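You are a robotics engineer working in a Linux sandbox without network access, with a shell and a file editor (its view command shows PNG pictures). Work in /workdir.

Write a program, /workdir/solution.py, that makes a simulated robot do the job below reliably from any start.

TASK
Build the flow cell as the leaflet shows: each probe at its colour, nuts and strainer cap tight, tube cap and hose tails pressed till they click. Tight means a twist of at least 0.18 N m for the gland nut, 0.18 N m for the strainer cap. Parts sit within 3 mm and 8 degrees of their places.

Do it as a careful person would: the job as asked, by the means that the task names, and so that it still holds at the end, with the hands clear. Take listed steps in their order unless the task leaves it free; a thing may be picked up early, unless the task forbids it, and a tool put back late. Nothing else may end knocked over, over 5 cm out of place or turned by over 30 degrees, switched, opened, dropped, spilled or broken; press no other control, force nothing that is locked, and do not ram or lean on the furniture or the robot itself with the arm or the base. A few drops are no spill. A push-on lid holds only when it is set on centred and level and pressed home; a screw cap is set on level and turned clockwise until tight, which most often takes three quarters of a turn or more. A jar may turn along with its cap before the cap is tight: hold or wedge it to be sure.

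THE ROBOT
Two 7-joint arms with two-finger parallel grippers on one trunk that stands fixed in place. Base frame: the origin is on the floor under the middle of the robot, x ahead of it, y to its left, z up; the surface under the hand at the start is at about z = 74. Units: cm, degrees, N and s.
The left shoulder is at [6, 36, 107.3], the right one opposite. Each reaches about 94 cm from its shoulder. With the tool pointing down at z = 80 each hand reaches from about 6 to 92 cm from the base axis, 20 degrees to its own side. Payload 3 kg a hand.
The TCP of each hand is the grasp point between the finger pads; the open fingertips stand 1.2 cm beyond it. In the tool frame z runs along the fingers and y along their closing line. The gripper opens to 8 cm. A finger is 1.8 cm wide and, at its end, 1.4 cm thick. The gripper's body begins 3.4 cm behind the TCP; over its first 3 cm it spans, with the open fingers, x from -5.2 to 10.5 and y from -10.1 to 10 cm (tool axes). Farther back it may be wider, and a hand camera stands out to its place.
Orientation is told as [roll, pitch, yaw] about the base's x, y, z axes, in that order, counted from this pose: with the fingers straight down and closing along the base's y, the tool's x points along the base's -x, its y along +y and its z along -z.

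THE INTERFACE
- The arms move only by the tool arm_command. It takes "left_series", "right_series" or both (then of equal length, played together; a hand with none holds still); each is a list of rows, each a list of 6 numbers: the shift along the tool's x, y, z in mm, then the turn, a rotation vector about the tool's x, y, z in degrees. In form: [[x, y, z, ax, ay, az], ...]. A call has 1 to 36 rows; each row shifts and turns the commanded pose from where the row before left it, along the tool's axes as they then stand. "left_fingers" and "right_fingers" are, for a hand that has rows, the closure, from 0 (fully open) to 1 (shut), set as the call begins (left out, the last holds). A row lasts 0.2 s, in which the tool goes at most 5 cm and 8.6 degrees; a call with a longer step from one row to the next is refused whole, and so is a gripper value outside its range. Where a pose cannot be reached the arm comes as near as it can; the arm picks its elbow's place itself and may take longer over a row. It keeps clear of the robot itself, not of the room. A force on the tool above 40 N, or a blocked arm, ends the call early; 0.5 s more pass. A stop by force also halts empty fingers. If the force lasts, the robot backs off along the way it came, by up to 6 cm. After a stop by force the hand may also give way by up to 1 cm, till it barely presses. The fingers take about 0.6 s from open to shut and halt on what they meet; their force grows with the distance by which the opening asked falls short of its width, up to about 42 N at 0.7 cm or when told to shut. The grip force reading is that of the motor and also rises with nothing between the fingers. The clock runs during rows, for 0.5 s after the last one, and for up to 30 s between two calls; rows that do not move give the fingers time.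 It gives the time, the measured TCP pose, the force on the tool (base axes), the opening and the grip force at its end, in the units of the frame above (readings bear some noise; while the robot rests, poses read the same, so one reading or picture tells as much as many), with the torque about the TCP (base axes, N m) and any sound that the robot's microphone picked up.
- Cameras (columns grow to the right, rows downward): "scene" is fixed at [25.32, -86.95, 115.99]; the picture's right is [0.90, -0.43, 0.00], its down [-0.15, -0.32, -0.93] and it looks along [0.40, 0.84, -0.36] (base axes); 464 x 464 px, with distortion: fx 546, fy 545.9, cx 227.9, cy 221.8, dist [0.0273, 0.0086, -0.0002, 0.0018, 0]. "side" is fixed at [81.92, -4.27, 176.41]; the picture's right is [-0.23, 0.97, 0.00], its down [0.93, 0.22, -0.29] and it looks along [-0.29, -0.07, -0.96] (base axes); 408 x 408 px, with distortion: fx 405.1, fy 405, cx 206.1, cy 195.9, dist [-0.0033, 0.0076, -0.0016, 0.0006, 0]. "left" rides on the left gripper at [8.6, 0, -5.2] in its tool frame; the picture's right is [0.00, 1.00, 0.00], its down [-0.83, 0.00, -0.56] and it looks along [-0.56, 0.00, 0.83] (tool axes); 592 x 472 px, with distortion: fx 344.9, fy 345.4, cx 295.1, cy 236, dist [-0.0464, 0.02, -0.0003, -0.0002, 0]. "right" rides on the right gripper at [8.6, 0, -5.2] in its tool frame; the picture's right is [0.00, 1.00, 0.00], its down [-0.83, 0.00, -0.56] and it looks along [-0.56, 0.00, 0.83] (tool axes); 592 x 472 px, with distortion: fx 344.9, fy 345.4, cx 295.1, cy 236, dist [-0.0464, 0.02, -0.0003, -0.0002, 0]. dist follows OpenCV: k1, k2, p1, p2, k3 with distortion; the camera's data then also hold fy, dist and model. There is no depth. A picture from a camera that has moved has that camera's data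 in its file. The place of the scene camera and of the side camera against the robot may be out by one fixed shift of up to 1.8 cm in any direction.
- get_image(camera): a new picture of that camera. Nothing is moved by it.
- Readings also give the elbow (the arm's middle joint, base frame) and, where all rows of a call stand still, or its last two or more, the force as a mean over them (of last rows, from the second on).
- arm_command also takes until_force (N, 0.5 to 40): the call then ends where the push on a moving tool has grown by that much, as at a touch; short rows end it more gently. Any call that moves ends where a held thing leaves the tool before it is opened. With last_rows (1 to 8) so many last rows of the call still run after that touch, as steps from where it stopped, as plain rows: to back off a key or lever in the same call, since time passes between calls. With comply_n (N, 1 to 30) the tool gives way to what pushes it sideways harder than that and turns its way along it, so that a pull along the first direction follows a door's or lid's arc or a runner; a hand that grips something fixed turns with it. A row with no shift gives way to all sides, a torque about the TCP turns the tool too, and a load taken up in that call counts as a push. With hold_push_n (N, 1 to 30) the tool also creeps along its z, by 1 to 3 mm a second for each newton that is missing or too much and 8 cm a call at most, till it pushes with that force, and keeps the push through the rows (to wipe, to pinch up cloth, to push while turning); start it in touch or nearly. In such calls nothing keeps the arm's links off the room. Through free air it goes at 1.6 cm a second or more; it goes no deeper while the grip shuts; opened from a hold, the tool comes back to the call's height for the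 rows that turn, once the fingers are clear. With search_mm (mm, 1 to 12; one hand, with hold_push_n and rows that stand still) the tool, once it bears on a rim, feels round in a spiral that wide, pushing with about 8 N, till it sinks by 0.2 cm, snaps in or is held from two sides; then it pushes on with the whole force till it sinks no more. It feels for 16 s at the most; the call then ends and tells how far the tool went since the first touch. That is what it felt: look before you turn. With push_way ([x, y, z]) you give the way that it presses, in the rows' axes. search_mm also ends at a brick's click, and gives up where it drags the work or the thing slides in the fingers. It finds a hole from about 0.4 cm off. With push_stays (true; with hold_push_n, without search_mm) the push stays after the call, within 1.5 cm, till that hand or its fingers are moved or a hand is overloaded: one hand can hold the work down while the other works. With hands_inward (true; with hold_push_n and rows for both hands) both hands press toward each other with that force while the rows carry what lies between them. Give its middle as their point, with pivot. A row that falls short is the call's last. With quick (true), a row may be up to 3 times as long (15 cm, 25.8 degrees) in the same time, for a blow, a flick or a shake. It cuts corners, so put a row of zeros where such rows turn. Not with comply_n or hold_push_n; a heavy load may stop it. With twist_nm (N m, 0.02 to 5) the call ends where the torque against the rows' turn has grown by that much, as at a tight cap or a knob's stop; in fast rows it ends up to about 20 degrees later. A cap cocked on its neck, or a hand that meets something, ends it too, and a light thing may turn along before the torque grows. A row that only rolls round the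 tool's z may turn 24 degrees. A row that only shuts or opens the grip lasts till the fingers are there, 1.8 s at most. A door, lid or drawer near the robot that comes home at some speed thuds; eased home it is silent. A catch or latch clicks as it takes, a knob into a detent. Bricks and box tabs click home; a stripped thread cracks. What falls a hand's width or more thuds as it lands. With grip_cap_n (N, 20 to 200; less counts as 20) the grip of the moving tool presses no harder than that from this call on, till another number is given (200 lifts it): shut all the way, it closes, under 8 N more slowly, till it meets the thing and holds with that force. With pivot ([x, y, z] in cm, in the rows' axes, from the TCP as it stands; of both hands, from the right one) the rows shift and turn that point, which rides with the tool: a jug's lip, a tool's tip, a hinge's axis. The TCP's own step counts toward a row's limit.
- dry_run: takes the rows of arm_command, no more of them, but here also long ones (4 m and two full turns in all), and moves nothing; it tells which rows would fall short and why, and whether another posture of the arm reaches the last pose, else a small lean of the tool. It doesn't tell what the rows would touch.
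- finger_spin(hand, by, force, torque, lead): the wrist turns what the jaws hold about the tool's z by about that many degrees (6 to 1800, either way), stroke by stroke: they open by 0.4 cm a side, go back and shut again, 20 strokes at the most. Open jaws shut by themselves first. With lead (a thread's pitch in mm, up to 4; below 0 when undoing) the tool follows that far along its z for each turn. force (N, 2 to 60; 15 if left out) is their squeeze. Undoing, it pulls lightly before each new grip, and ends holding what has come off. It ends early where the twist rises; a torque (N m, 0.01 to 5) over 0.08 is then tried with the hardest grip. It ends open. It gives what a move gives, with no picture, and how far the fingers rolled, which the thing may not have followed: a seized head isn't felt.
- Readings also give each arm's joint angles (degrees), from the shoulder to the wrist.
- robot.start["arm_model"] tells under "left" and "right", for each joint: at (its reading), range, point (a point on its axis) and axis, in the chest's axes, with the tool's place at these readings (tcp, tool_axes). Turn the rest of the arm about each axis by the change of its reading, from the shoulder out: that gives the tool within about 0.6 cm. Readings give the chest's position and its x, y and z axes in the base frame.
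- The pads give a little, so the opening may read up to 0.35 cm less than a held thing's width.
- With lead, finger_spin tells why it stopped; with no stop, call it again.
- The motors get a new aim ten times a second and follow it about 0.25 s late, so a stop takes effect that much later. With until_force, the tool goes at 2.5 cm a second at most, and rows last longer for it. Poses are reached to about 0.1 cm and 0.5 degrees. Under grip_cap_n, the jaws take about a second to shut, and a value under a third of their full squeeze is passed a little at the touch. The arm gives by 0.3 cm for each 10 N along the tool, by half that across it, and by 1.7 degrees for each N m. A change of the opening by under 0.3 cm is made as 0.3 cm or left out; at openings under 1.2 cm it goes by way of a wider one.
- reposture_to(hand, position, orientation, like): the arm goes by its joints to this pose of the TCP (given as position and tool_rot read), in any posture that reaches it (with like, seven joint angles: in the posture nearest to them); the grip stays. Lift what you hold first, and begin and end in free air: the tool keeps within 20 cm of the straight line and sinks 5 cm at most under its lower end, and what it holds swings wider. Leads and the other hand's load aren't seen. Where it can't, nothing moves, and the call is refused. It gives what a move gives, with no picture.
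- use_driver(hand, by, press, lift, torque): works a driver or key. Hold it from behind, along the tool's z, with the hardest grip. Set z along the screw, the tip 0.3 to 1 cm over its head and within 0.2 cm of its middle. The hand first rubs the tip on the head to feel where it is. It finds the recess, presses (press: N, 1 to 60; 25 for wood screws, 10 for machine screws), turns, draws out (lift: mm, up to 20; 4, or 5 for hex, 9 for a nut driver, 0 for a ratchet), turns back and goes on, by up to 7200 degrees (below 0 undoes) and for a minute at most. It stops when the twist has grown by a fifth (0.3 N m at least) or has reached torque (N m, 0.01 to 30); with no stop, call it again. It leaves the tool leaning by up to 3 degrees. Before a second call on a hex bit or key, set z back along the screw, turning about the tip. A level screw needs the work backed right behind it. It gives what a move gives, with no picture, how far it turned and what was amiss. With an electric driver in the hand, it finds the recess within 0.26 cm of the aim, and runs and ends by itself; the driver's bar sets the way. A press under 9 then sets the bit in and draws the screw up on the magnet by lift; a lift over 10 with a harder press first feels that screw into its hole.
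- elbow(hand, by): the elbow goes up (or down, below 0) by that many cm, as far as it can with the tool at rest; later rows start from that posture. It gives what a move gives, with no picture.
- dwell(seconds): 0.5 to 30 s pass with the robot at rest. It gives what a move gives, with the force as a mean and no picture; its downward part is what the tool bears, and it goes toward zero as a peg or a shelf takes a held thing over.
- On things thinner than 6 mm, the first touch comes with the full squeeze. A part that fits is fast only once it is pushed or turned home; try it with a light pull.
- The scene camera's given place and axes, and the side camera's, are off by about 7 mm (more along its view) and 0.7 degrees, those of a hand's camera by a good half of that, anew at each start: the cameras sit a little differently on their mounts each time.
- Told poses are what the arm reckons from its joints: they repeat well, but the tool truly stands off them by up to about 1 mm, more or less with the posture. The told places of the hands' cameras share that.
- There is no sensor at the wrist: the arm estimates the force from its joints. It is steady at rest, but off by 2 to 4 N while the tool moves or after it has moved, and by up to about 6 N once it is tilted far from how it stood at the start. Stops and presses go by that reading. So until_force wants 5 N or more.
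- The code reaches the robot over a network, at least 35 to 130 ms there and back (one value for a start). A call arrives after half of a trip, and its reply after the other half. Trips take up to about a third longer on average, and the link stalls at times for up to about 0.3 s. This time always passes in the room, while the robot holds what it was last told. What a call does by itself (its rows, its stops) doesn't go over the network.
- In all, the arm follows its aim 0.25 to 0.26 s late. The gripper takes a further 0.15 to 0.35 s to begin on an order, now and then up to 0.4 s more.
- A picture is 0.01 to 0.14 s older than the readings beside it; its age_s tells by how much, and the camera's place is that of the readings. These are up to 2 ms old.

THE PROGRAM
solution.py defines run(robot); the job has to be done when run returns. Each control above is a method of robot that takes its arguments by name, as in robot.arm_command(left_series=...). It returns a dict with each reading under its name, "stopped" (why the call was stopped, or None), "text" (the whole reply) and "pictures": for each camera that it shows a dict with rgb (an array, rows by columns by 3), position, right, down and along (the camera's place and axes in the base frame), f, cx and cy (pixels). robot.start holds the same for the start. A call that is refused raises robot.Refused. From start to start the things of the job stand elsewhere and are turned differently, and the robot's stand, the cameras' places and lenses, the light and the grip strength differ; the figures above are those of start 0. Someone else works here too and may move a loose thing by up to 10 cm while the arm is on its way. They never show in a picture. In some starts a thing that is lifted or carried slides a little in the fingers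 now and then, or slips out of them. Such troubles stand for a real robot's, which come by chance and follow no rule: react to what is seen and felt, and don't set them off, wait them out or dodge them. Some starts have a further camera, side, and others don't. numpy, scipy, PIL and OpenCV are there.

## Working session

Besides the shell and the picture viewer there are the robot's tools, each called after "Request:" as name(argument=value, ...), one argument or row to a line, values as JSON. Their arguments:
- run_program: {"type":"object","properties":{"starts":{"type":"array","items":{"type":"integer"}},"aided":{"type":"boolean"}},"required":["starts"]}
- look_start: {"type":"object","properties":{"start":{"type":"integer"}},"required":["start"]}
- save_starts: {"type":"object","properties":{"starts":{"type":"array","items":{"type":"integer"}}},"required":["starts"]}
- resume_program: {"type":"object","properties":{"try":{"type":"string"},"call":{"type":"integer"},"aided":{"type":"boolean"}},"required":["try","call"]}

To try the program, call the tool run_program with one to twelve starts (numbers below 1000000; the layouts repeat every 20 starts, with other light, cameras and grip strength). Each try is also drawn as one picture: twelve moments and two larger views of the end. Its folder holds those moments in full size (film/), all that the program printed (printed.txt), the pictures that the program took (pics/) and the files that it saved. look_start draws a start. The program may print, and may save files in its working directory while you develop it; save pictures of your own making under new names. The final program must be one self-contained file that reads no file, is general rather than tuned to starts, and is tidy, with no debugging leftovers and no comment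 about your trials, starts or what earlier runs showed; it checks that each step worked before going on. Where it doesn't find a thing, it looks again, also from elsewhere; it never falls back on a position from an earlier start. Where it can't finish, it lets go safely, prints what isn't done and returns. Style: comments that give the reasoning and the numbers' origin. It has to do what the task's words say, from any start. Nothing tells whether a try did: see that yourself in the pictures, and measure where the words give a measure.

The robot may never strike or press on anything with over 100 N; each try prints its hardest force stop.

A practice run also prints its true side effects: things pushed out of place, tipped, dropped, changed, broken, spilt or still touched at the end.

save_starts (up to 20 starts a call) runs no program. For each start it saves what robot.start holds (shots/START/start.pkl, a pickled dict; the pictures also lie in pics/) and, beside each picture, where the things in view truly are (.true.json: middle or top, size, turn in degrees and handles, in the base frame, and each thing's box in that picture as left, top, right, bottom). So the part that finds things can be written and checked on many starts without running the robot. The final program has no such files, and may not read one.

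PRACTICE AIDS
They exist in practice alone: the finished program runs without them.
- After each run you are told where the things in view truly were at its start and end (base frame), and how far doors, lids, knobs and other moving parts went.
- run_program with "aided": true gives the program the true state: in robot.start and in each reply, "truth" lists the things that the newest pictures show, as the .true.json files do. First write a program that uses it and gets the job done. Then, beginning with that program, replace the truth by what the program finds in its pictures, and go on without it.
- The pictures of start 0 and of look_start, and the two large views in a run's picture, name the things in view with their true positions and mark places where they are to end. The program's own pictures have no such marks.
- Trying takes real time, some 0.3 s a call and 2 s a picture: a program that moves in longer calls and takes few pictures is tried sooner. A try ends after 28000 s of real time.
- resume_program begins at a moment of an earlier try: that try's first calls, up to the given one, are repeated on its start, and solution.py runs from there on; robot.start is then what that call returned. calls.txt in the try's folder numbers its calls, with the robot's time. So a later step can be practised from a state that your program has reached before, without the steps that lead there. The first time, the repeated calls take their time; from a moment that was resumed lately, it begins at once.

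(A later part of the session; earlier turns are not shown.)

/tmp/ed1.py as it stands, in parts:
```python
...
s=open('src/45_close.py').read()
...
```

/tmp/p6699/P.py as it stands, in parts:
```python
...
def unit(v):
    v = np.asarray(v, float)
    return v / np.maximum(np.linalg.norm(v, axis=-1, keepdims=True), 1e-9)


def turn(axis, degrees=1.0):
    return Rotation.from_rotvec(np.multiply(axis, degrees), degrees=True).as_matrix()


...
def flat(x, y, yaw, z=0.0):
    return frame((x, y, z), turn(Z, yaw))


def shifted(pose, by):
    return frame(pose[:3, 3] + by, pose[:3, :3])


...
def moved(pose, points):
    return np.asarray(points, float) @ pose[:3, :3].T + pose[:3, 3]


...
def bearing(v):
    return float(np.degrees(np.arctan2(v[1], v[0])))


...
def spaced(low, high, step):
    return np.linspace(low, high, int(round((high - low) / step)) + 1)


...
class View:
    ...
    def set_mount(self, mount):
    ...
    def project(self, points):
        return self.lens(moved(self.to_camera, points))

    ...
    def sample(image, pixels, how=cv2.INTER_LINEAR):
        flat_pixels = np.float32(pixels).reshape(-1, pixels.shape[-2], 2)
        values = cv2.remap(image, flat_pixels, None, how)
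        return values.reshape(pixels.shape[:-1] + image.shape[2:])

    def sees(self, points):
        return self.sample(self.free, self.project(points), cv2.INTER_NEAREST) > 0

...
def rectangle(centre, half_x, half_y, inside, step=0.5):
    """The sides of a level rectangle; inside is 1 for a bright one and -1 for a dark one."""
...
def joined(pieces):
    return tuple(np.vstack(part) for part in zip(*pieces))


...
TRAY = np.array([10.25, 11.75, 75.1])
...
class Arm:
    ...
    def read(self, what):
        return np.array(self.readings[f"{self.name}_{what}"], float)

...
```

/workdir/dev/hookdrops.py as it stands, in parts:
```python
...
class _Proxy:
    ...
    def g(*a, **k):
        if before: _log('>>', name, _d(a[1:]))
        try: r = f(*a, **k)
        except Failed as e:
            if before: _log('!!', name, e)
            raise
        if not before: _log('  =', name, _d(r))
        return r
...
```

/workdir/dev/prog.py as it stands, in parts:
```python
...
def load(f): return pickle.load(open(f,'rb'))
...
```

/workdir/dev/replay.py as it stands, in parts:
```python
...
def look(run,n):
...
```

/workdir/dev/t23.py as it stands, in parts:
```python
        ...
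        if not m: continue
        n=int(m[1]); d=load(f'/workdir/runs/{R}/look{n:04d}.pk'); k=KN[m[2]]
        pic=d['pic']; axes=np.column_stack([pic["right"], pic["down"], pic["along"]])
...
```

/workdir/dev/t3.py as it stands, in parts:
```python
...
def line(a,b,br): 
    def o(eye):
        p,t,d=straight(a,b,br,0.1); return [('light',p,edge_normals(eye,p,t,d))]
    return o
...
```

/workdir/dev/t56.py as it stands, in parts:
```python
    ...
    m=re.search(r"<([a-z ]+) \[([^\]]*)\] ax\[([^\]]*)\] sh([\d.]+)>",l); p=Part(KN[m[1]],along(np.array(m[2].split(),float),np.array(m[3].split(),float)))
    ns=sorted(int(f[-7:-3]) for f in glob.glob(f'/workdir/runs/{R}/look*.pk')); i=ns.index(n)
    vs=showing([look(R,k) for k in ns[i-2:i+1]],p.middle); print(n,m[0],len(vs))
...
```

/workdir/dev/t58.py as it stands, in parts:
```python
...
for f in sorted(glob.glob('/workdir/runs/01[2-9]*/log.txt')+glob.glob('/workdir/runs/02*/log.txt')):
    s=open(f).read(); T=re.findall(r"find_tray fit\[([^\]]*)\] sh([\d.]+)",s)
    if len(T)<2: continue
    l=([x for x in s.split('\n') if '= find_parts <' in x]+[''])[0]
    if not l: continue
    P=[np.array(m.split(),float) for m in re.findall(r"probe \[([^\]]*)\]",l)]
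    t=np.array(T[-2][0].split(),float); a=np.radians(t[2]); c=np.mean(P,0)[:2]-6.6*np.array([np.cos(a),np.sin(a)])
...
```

```bash
cd /workdir; cat > dev/t59.py <<'E'
# collect survey views of the trays with their true places
from replay import *
import re
D=[]
for f in sorted(glob.glob('/workdir/runs/01[4-9]*/log.txt')):
    R=f.split('/')[3]; s=open(f).read(); T=re.findall(r"find_tray fit\[([^\]]*)\] sh([\d.]+)",s)
    l=([x for x in s.split('\n') if '= find_parts <' in x]+[''])[0]
    if len(T)!=2 or not l: continue
    ns=sorted(int(g[-7:-3]) for g in glob.glob(f'/workdir/runs/{R}/look*.pk'))
    Pp=np.array(sorted([np.array(m.split(),float)[:2] for m in re.findall(r"probe \[([^\]]*)\]",l)],key=lambda p:p[1]))
    tube=np.array(re.findall(r"sight tube \[([^\]]*)\]",l)[0].split(),float)
    yl=bearing(Pp[2]-Pp[0])-90; yr=float(T[1][0].split()[2])
    true={'left':(*(Pp.mean(0)-6.6*turn(Z,yl)[:2,0]),yl),'right':(*(tube[:2]-6.6*turn(Z,yr)[:2,0]),yr)}
    for h,ks in (('left',ns[:4]),('right',ns[4:8])):
        d=next((d for n in ns[14:] if (d:=load(f'/workdir/runs/{R}/look{n:04d}.pk'))['hand']==h),None)
        if d: D.append((R,h,ks,d['mount'],d['offset'],true[h],np.array(T[h=='right'][0].split(),float)))
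pickle.dump(D,open('dev/traydata.pkl','wb')); print(len(D))
ss=spaced(-1.6,1.6,.05); bins=[-9,-.6,-.4,-.2,0,.2,.4,.6,9]; acc={}
for R,h,ks,m,o,true,fit in D:
    if h!='left': continue
    for k in ks[:3]:
        v=look(R,k); v.tool=shifted(v.tool,o); v.set_mount(m)
        pts,_,out=joined(rectangle(75.1*Z,*TRAY[:2],-1,1.0)); Tt=flat(*true); pts=moved(Tt,pts); out=out@Tt[:3,:3].T
        tan=((v.eye-pts)*out).sum(1)/(v.eye[2]-75.1); L=pts[:,None]+ss[:,None]*out[:,None]
        ok=v.sees(L).all(1); prof=v.sample(v.rgb.mean(2),v.project(L))
        for t,p in zip(tan[ok],prof[ok]): acc.setdefault(np.digitize(t,bins),[]).append(p/p[-5:].mean())
im=np.full((700,1300,3),255,np.uint8)
for b in sorted(acc):
    p=np.median(acc[b],0); c=tuple(int(x) for x in cv2.applyColorMap(np.uint8([[b*30]]),cv2.COLORMAP_JET)[0,0])
    cv2.polylines(im,[np.int32(np.column_stack([650+400*ss,900-850*p]))],False,c,2); cv2.putText(im,f'{bins[b-1]}..{bins[b]} n={len(acc[b])}',(10,20*b),0,.6,c,2)
for x in spaced(-1.5,1.5,.25): cv2.line(im,(int(650+400*x),0),(int(650+400*x),700),(200,200,200)); cv2.putText(im,f'{x:.2f}',(int(650+400*x),690),0,.45,(0,0,0))
cv2.imwrite('/workdir/v/q.png',im)
E
python3 dev/t59.py
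```

```text
80
```

View /workdir/v/q.png

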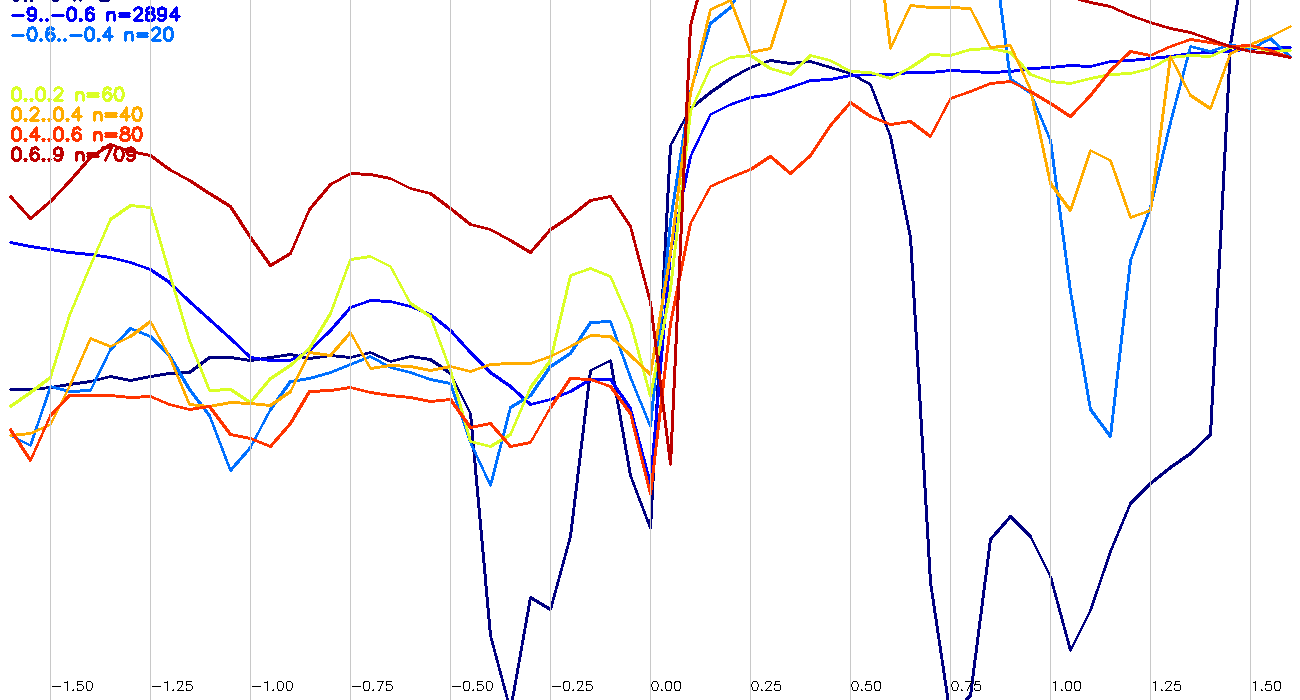

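```bash
cd /workdir; sed -i "s/out=out@Tt\[:3,:3\].T/out=unit(out)@Tt[:3,:3].T/" dev/t59.py; python3 dev/t59.py
```

```text
80
```

View /workdir/v/q.png

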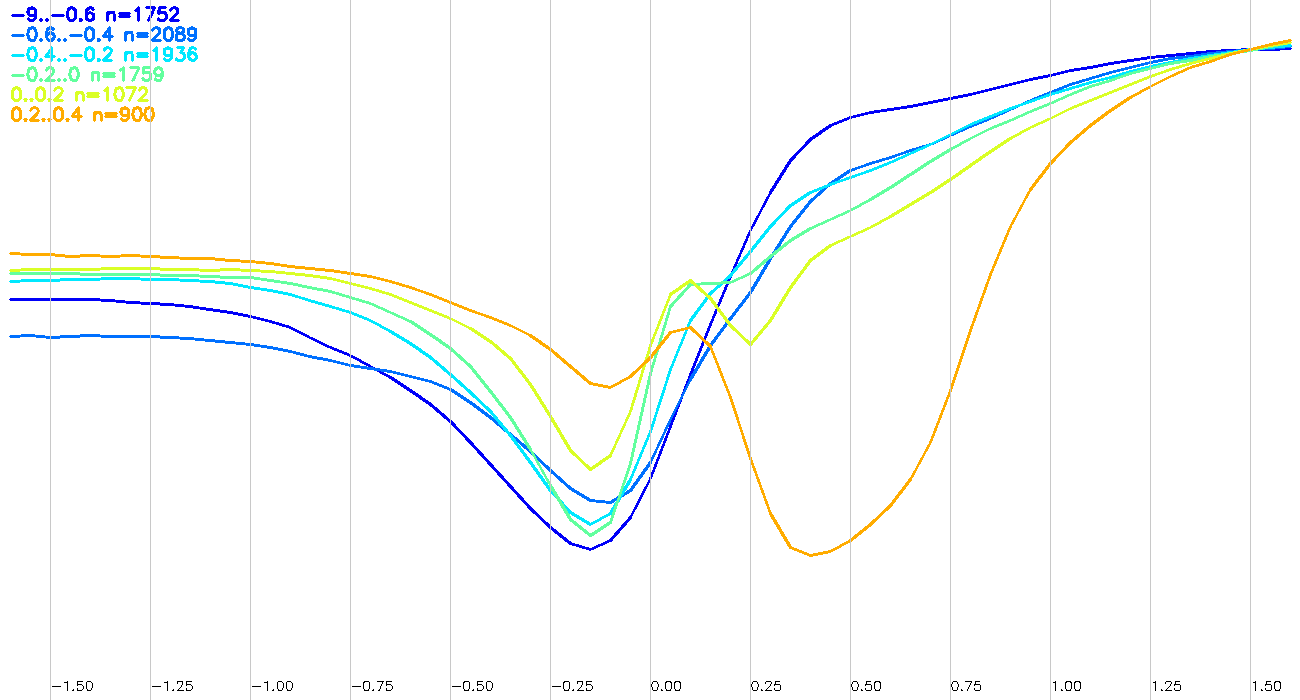

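```bash
cd /workdir; cat > dev/t60.py <<'E'
from replay import *
D=load('dev/traydata.pkl'); ss=spaced(-1.,1.4,.05); acc={}
for R,h,ks,m,o,true,fit in D[::1]:
    for k in ks[:3]:
        v=look(R,k); v.tool=shifted(v.tool,o); v.set_mount(m)
        pts,_,out0=joined(rectangle(75.1*Z,10.25,11.75,-1,1.0)); Tt=flat(*true); pts=moved(Tt,pts); out0=unit(out0); out=out0@Tt[:3,:3].T
        tan=((v.eye-pts)*out).sum(1)/(v.eye[2]-75.1); L=pts[:,None]+ss[:,None]*out[:,None]
        ok=v.sees(L).all(1); prof=v.sample(v.rgb.mean(2),v.project(L))
        for t,p,o0 in zip(tan[ok],prof[ok],out0[ok]): acc.setdefault((h,int(o0[0]),int(o0[1]),int(np.floor(t/.15))),[]).append(p/p[-3:].mean())
for key in sorted(acc):
    if len(acc[key])<60: continue
    p=np.median(acc[key],0); d=np.diff(p); s=(ss[1:]+ss[:-1])/2
    ex=[(round(s[i],2),round(d[i]*100)) for i in range(1,len(d)-1) if abs(d[i])>.015 and (d[i]-d[i-1])*np.sign(d[i])>0 and (d[i]-d[i+1])*np.sign(d[i])>=0]
    print(key[:3],'tan %.2f'%((key[3]+.5)*.15),len(acc[key]),[(float(a),b) for a,b in ex])
E
python3 dev/t60.py
```

```text
('left', -1, 0) tan -0.38 575 [(-0.48, -4), (-0.33, -4), (-0.03, 11), (0.22, 3)]
('left', -1, 0) tan -0.22 192 [(-0.23, -5), (-0.03, 11), (0.27, 3)]
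('left', -1, 0) tan -0.07 1126 [(-0.28, -5), (-0.03, 12), (0.32, 2), (0.62, 2)]
('left', -1, 0) tan 0.07 587 [(-0.23, -4), (-0.03, 9), (0.17, -2), (0.32, 4), (0.68, 2), (0.77, 2)]
('left', 0, -1) tan -1.12 62 [(-0.52, -4), (-0.38, -3), (0.07, 7), (0.22, 6)]
('left', 0, -1) tan -0.97 390 [(-0.82, -2), (-0.52, -4), (-0.43, -3), (0.12, 7)]
('left', 0, -1) tan -0.82 126 [(-0.82, -2), (-0.62, -3), (-0.52, -3), (-0.43, -4), (0.02, 7)]
('left', 0, -1) tan -0.67 359 [(-0.48, -4), (-0.38, -4), (0.02, 9)]
('left', 0, -1) tan -0.53 160 [(-0.48, -4), (-0.33, -3), (0.02, 9), (0.22, 5)]
('left', 0, -1) tan -0.38 60 [(-0.48, -4), (-0.28, -4), (-0.03, 10), (0.22, 3)]
('left', 0, -1) tan -0.22 460 [(-0.28, -4), (-0.03, 8), (0.22, 3)]
('left', 0, -1) tan -0.07 80 [(-0.43, -3), (-0.23, -4), (0.02, 9), (0.22, 2), (0.32, 2), (0.77, 2)]
('left', 0, -1) tan 0.07 180 [(-0.18, -4), (0.02, 9), (0.17, -3), (0.32, 3), (0.68, 2)]
('left', 0, -1) tan 0.22 60 [(-0.23, -3), (-0.03, 7), (0.17, -6), (0.37, 6), (0.77, 2)]
('left', 0, 1) tan -0.67 200 [(-0.48, -2), (-0.33, -2), (0.07, 6), (0.27, 6)]
('left', 0, 1) tan -0.53 80 [(-0.38, -3), (-0.28, -3), (0.02, 6), (0.27, 5)]
('left', 0, 1) tan -0.38 460 [(-0.48, -2), (-0.33, -3), (0.07, 6), (0.27, 4)]
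('left', 0, 1) tan -0.22 98 [(-0.43, -2), (-0.28, -3), (0.02, 7), (0.27, 3), (0.47, 2), (0.57, 2), (0.72, 2)]
('left', 0, 1) tan -0.07 360 [(-0.38, -2), (-0.23, -3), (-0.03, 8), (0.17, -3), (0.32, 2), (0.52, 3), (0.62, 3)]
('left', 0, 1) tan 0.07 160 [(-0.28, -2), (0.02, 6), (0.22, -7), (0.68, 4)]
('left', 0, 1) tan 0.22 820 [(-0.23, -2), (0.02, 3), (0.22, -8), (0.77, 7)]
('left', 0, 1) tan 0.38 100 [(-0.23, -3), (0.02, 3), (0.22, -8), (0.57, 2), (0.82, 7)]
('left', 1, 0) tan -0.67 566 [(-0.33, -3), (-0.23, -2), (0.07, 5), (0.22, 5)]
('left', 1, 0) tan -0.53 1449 [(-0.33, -2), (0.02, 4), (0.27, 4)]
('left', 1, 0) tan -0.38 483 [(-0.23, -3), (0.02, 4), (0.32, 3), (0.68, 2), (0.77, 2), (0.87, 2)]
('left', 1, 0) tan -0.22 207 [(-0.23, -3), (0.02, 5), (0.37, 3), (0.68, 2), (0.77, 2)]
('right', -1, 0) tan -0.38 468 [(-0.43, -5), (-0.28, -5), (0.02, 12), (0.27, 3)]
('right', -1, 0) tan -0.22 282 [(-0.33, -5), (0.02, 12), (0.32, 3)]
('right', -1, 0) tan -0.07 833 [(-0.23, -5), (0.02, 11), (0.32, 2), (0.68, 2)]
('right', -1, 0) tan 0.07 852 [(-0.23, -4), (0.02, 10), (0.22, -2), (0.37, 2), (0.77, 2)]
('right', -1, 0) tan 0.22 183 [(-0.18, -4), (0.02, 10), (0.22, -6), (0.42, 6), (0.77, 2), (0.92, 2)]
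('right', 0, -1) tan -0.82 135 [(-0.58, -2), (-0.33, -2), (0.02, 5), (0.22, 5)]
('right', 0, -1) tan -0.67 78 [(-0.58, -2), (-0.38, -3), (0.07, 5), (0.27, 4)]
('right', 0, -1) tan -0.53 200 [(-0.48, -2), (-0.33, -2), (0.02, 6), (0.27, 4)]
('right', 0, -1) tan -0.38 80 [(-0.33, -3), (0.02, 6), (0.27, 3), (0.72, 2)]
('right', 0, -1) tan -0.22 652 [(-0.33, -3), (-0.23, -3), (-0.03, 8), (0.12, -2), (0.27, 3), (0.57, 2)]
('right', 0, -1) tan -0.07 280 [(-0.28, -3), (-0.03, 6), (0.17, -3), (0.32, 2), (0.52, 2), (0.68, 2), (0.87, 2)]
('right', 0, -1) tan 0.07 360 [(-0.28, -3), (-0.03, 5), (0.17, -9), (0.42, 4), (0.62, 4)]
('right', 0, -1) tan 0.22 120 [(-0.23, -2), (-0.03, 4), (0.22, -9), (0.57, 5), (0.72, 5)]
('right', 0, -1) tan 0.38 60 [(-0.03, 3), (0.22, -10), (0.82, 8)]
('right', 0, 1) tan -0.97 97 [(-0.68, -3), (-0.58, -3), (-0.48, -3), (-0.38, -3), (0.12, 8)]
('right', 0, 1) tan -0.82 225 [(-0.52, -3), (-0.38, -4), (-0.28, -3), (0.07, 8)]
('right', 0, 1) tan -0.67 300 [(-0.43, -4), (0.02, 8)]
('right', 0, 1) tan -0.53 740 [(-0.48, -3), (-0.38, -4), (-0.28, -4), (0.02, 8)]
('right', 0, 1) tan -0.38 140 [(-0.68, -2), (-0.28, -4), (0.07, 9), (0.32, 4)]
('right', 0, 1) tan -0.22 60 [(-0.23, -4), (0.02, 8), (0.27, 3)]
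('right', 0, 1) tan -0.07 180 [(-0.28, -4), (0.02, 9), (0.27, 3), (0.77, 2)]
('right', 0, 1) tan 0.07 280 [(-0.23, -3), (0.02, 7), (0.17, -3), (0.42, 3), (0.82, 2)]
('right', 0, 1) tan 0.22 240 [(-0.43, -2), (-0.23, -2), (0.02, 6), (0.22, -6), (0.42, 4), (0.87, 2)]
('right', 1, 0) tan -0.82 175 [(-0.68, -2), (-0.48, -3), (0.07, 5)]
('right', 1, 0) tan -0.67 827 [(-0.38, -3), (0.02, 4), (0.17, 4), (0.37, 3)]
('right', 1, 0) tan -0.53 1008 [(-0.33, -2), (0.02, 4), (0.27, 3)]
('right', 1, 0) tan -0.38 437 [(-0.38, -3), (-0.28, -3), (-0.03, 6), (0.27, 3), (0.72, 2)]
('right', 1, 0) tan -0.22 276 [(-0.43, -2), (-0.23, -3), (-0.03, 5), (0.27, 2), (0.42, 2), (0.62, 2), (0.77, 2)]
```

```bash
cd /workdir; ls; wc -l src/*.py
```

```text
__pycache__
data
dev
pics
runs
shots
solution.py
src
src_014
src_015
src_016
src_017
src_018
start0
v
   103 src/10_head.py
   319 src/20_view.py
   142 src/30_bench.py
   375 src/40_parts.py
    88 src/45_close.py
   116 src/50_map.py
   330 src/60_arm.py
   405 src/70_plan.py
   511 src/80_job.py
  2389 total
```

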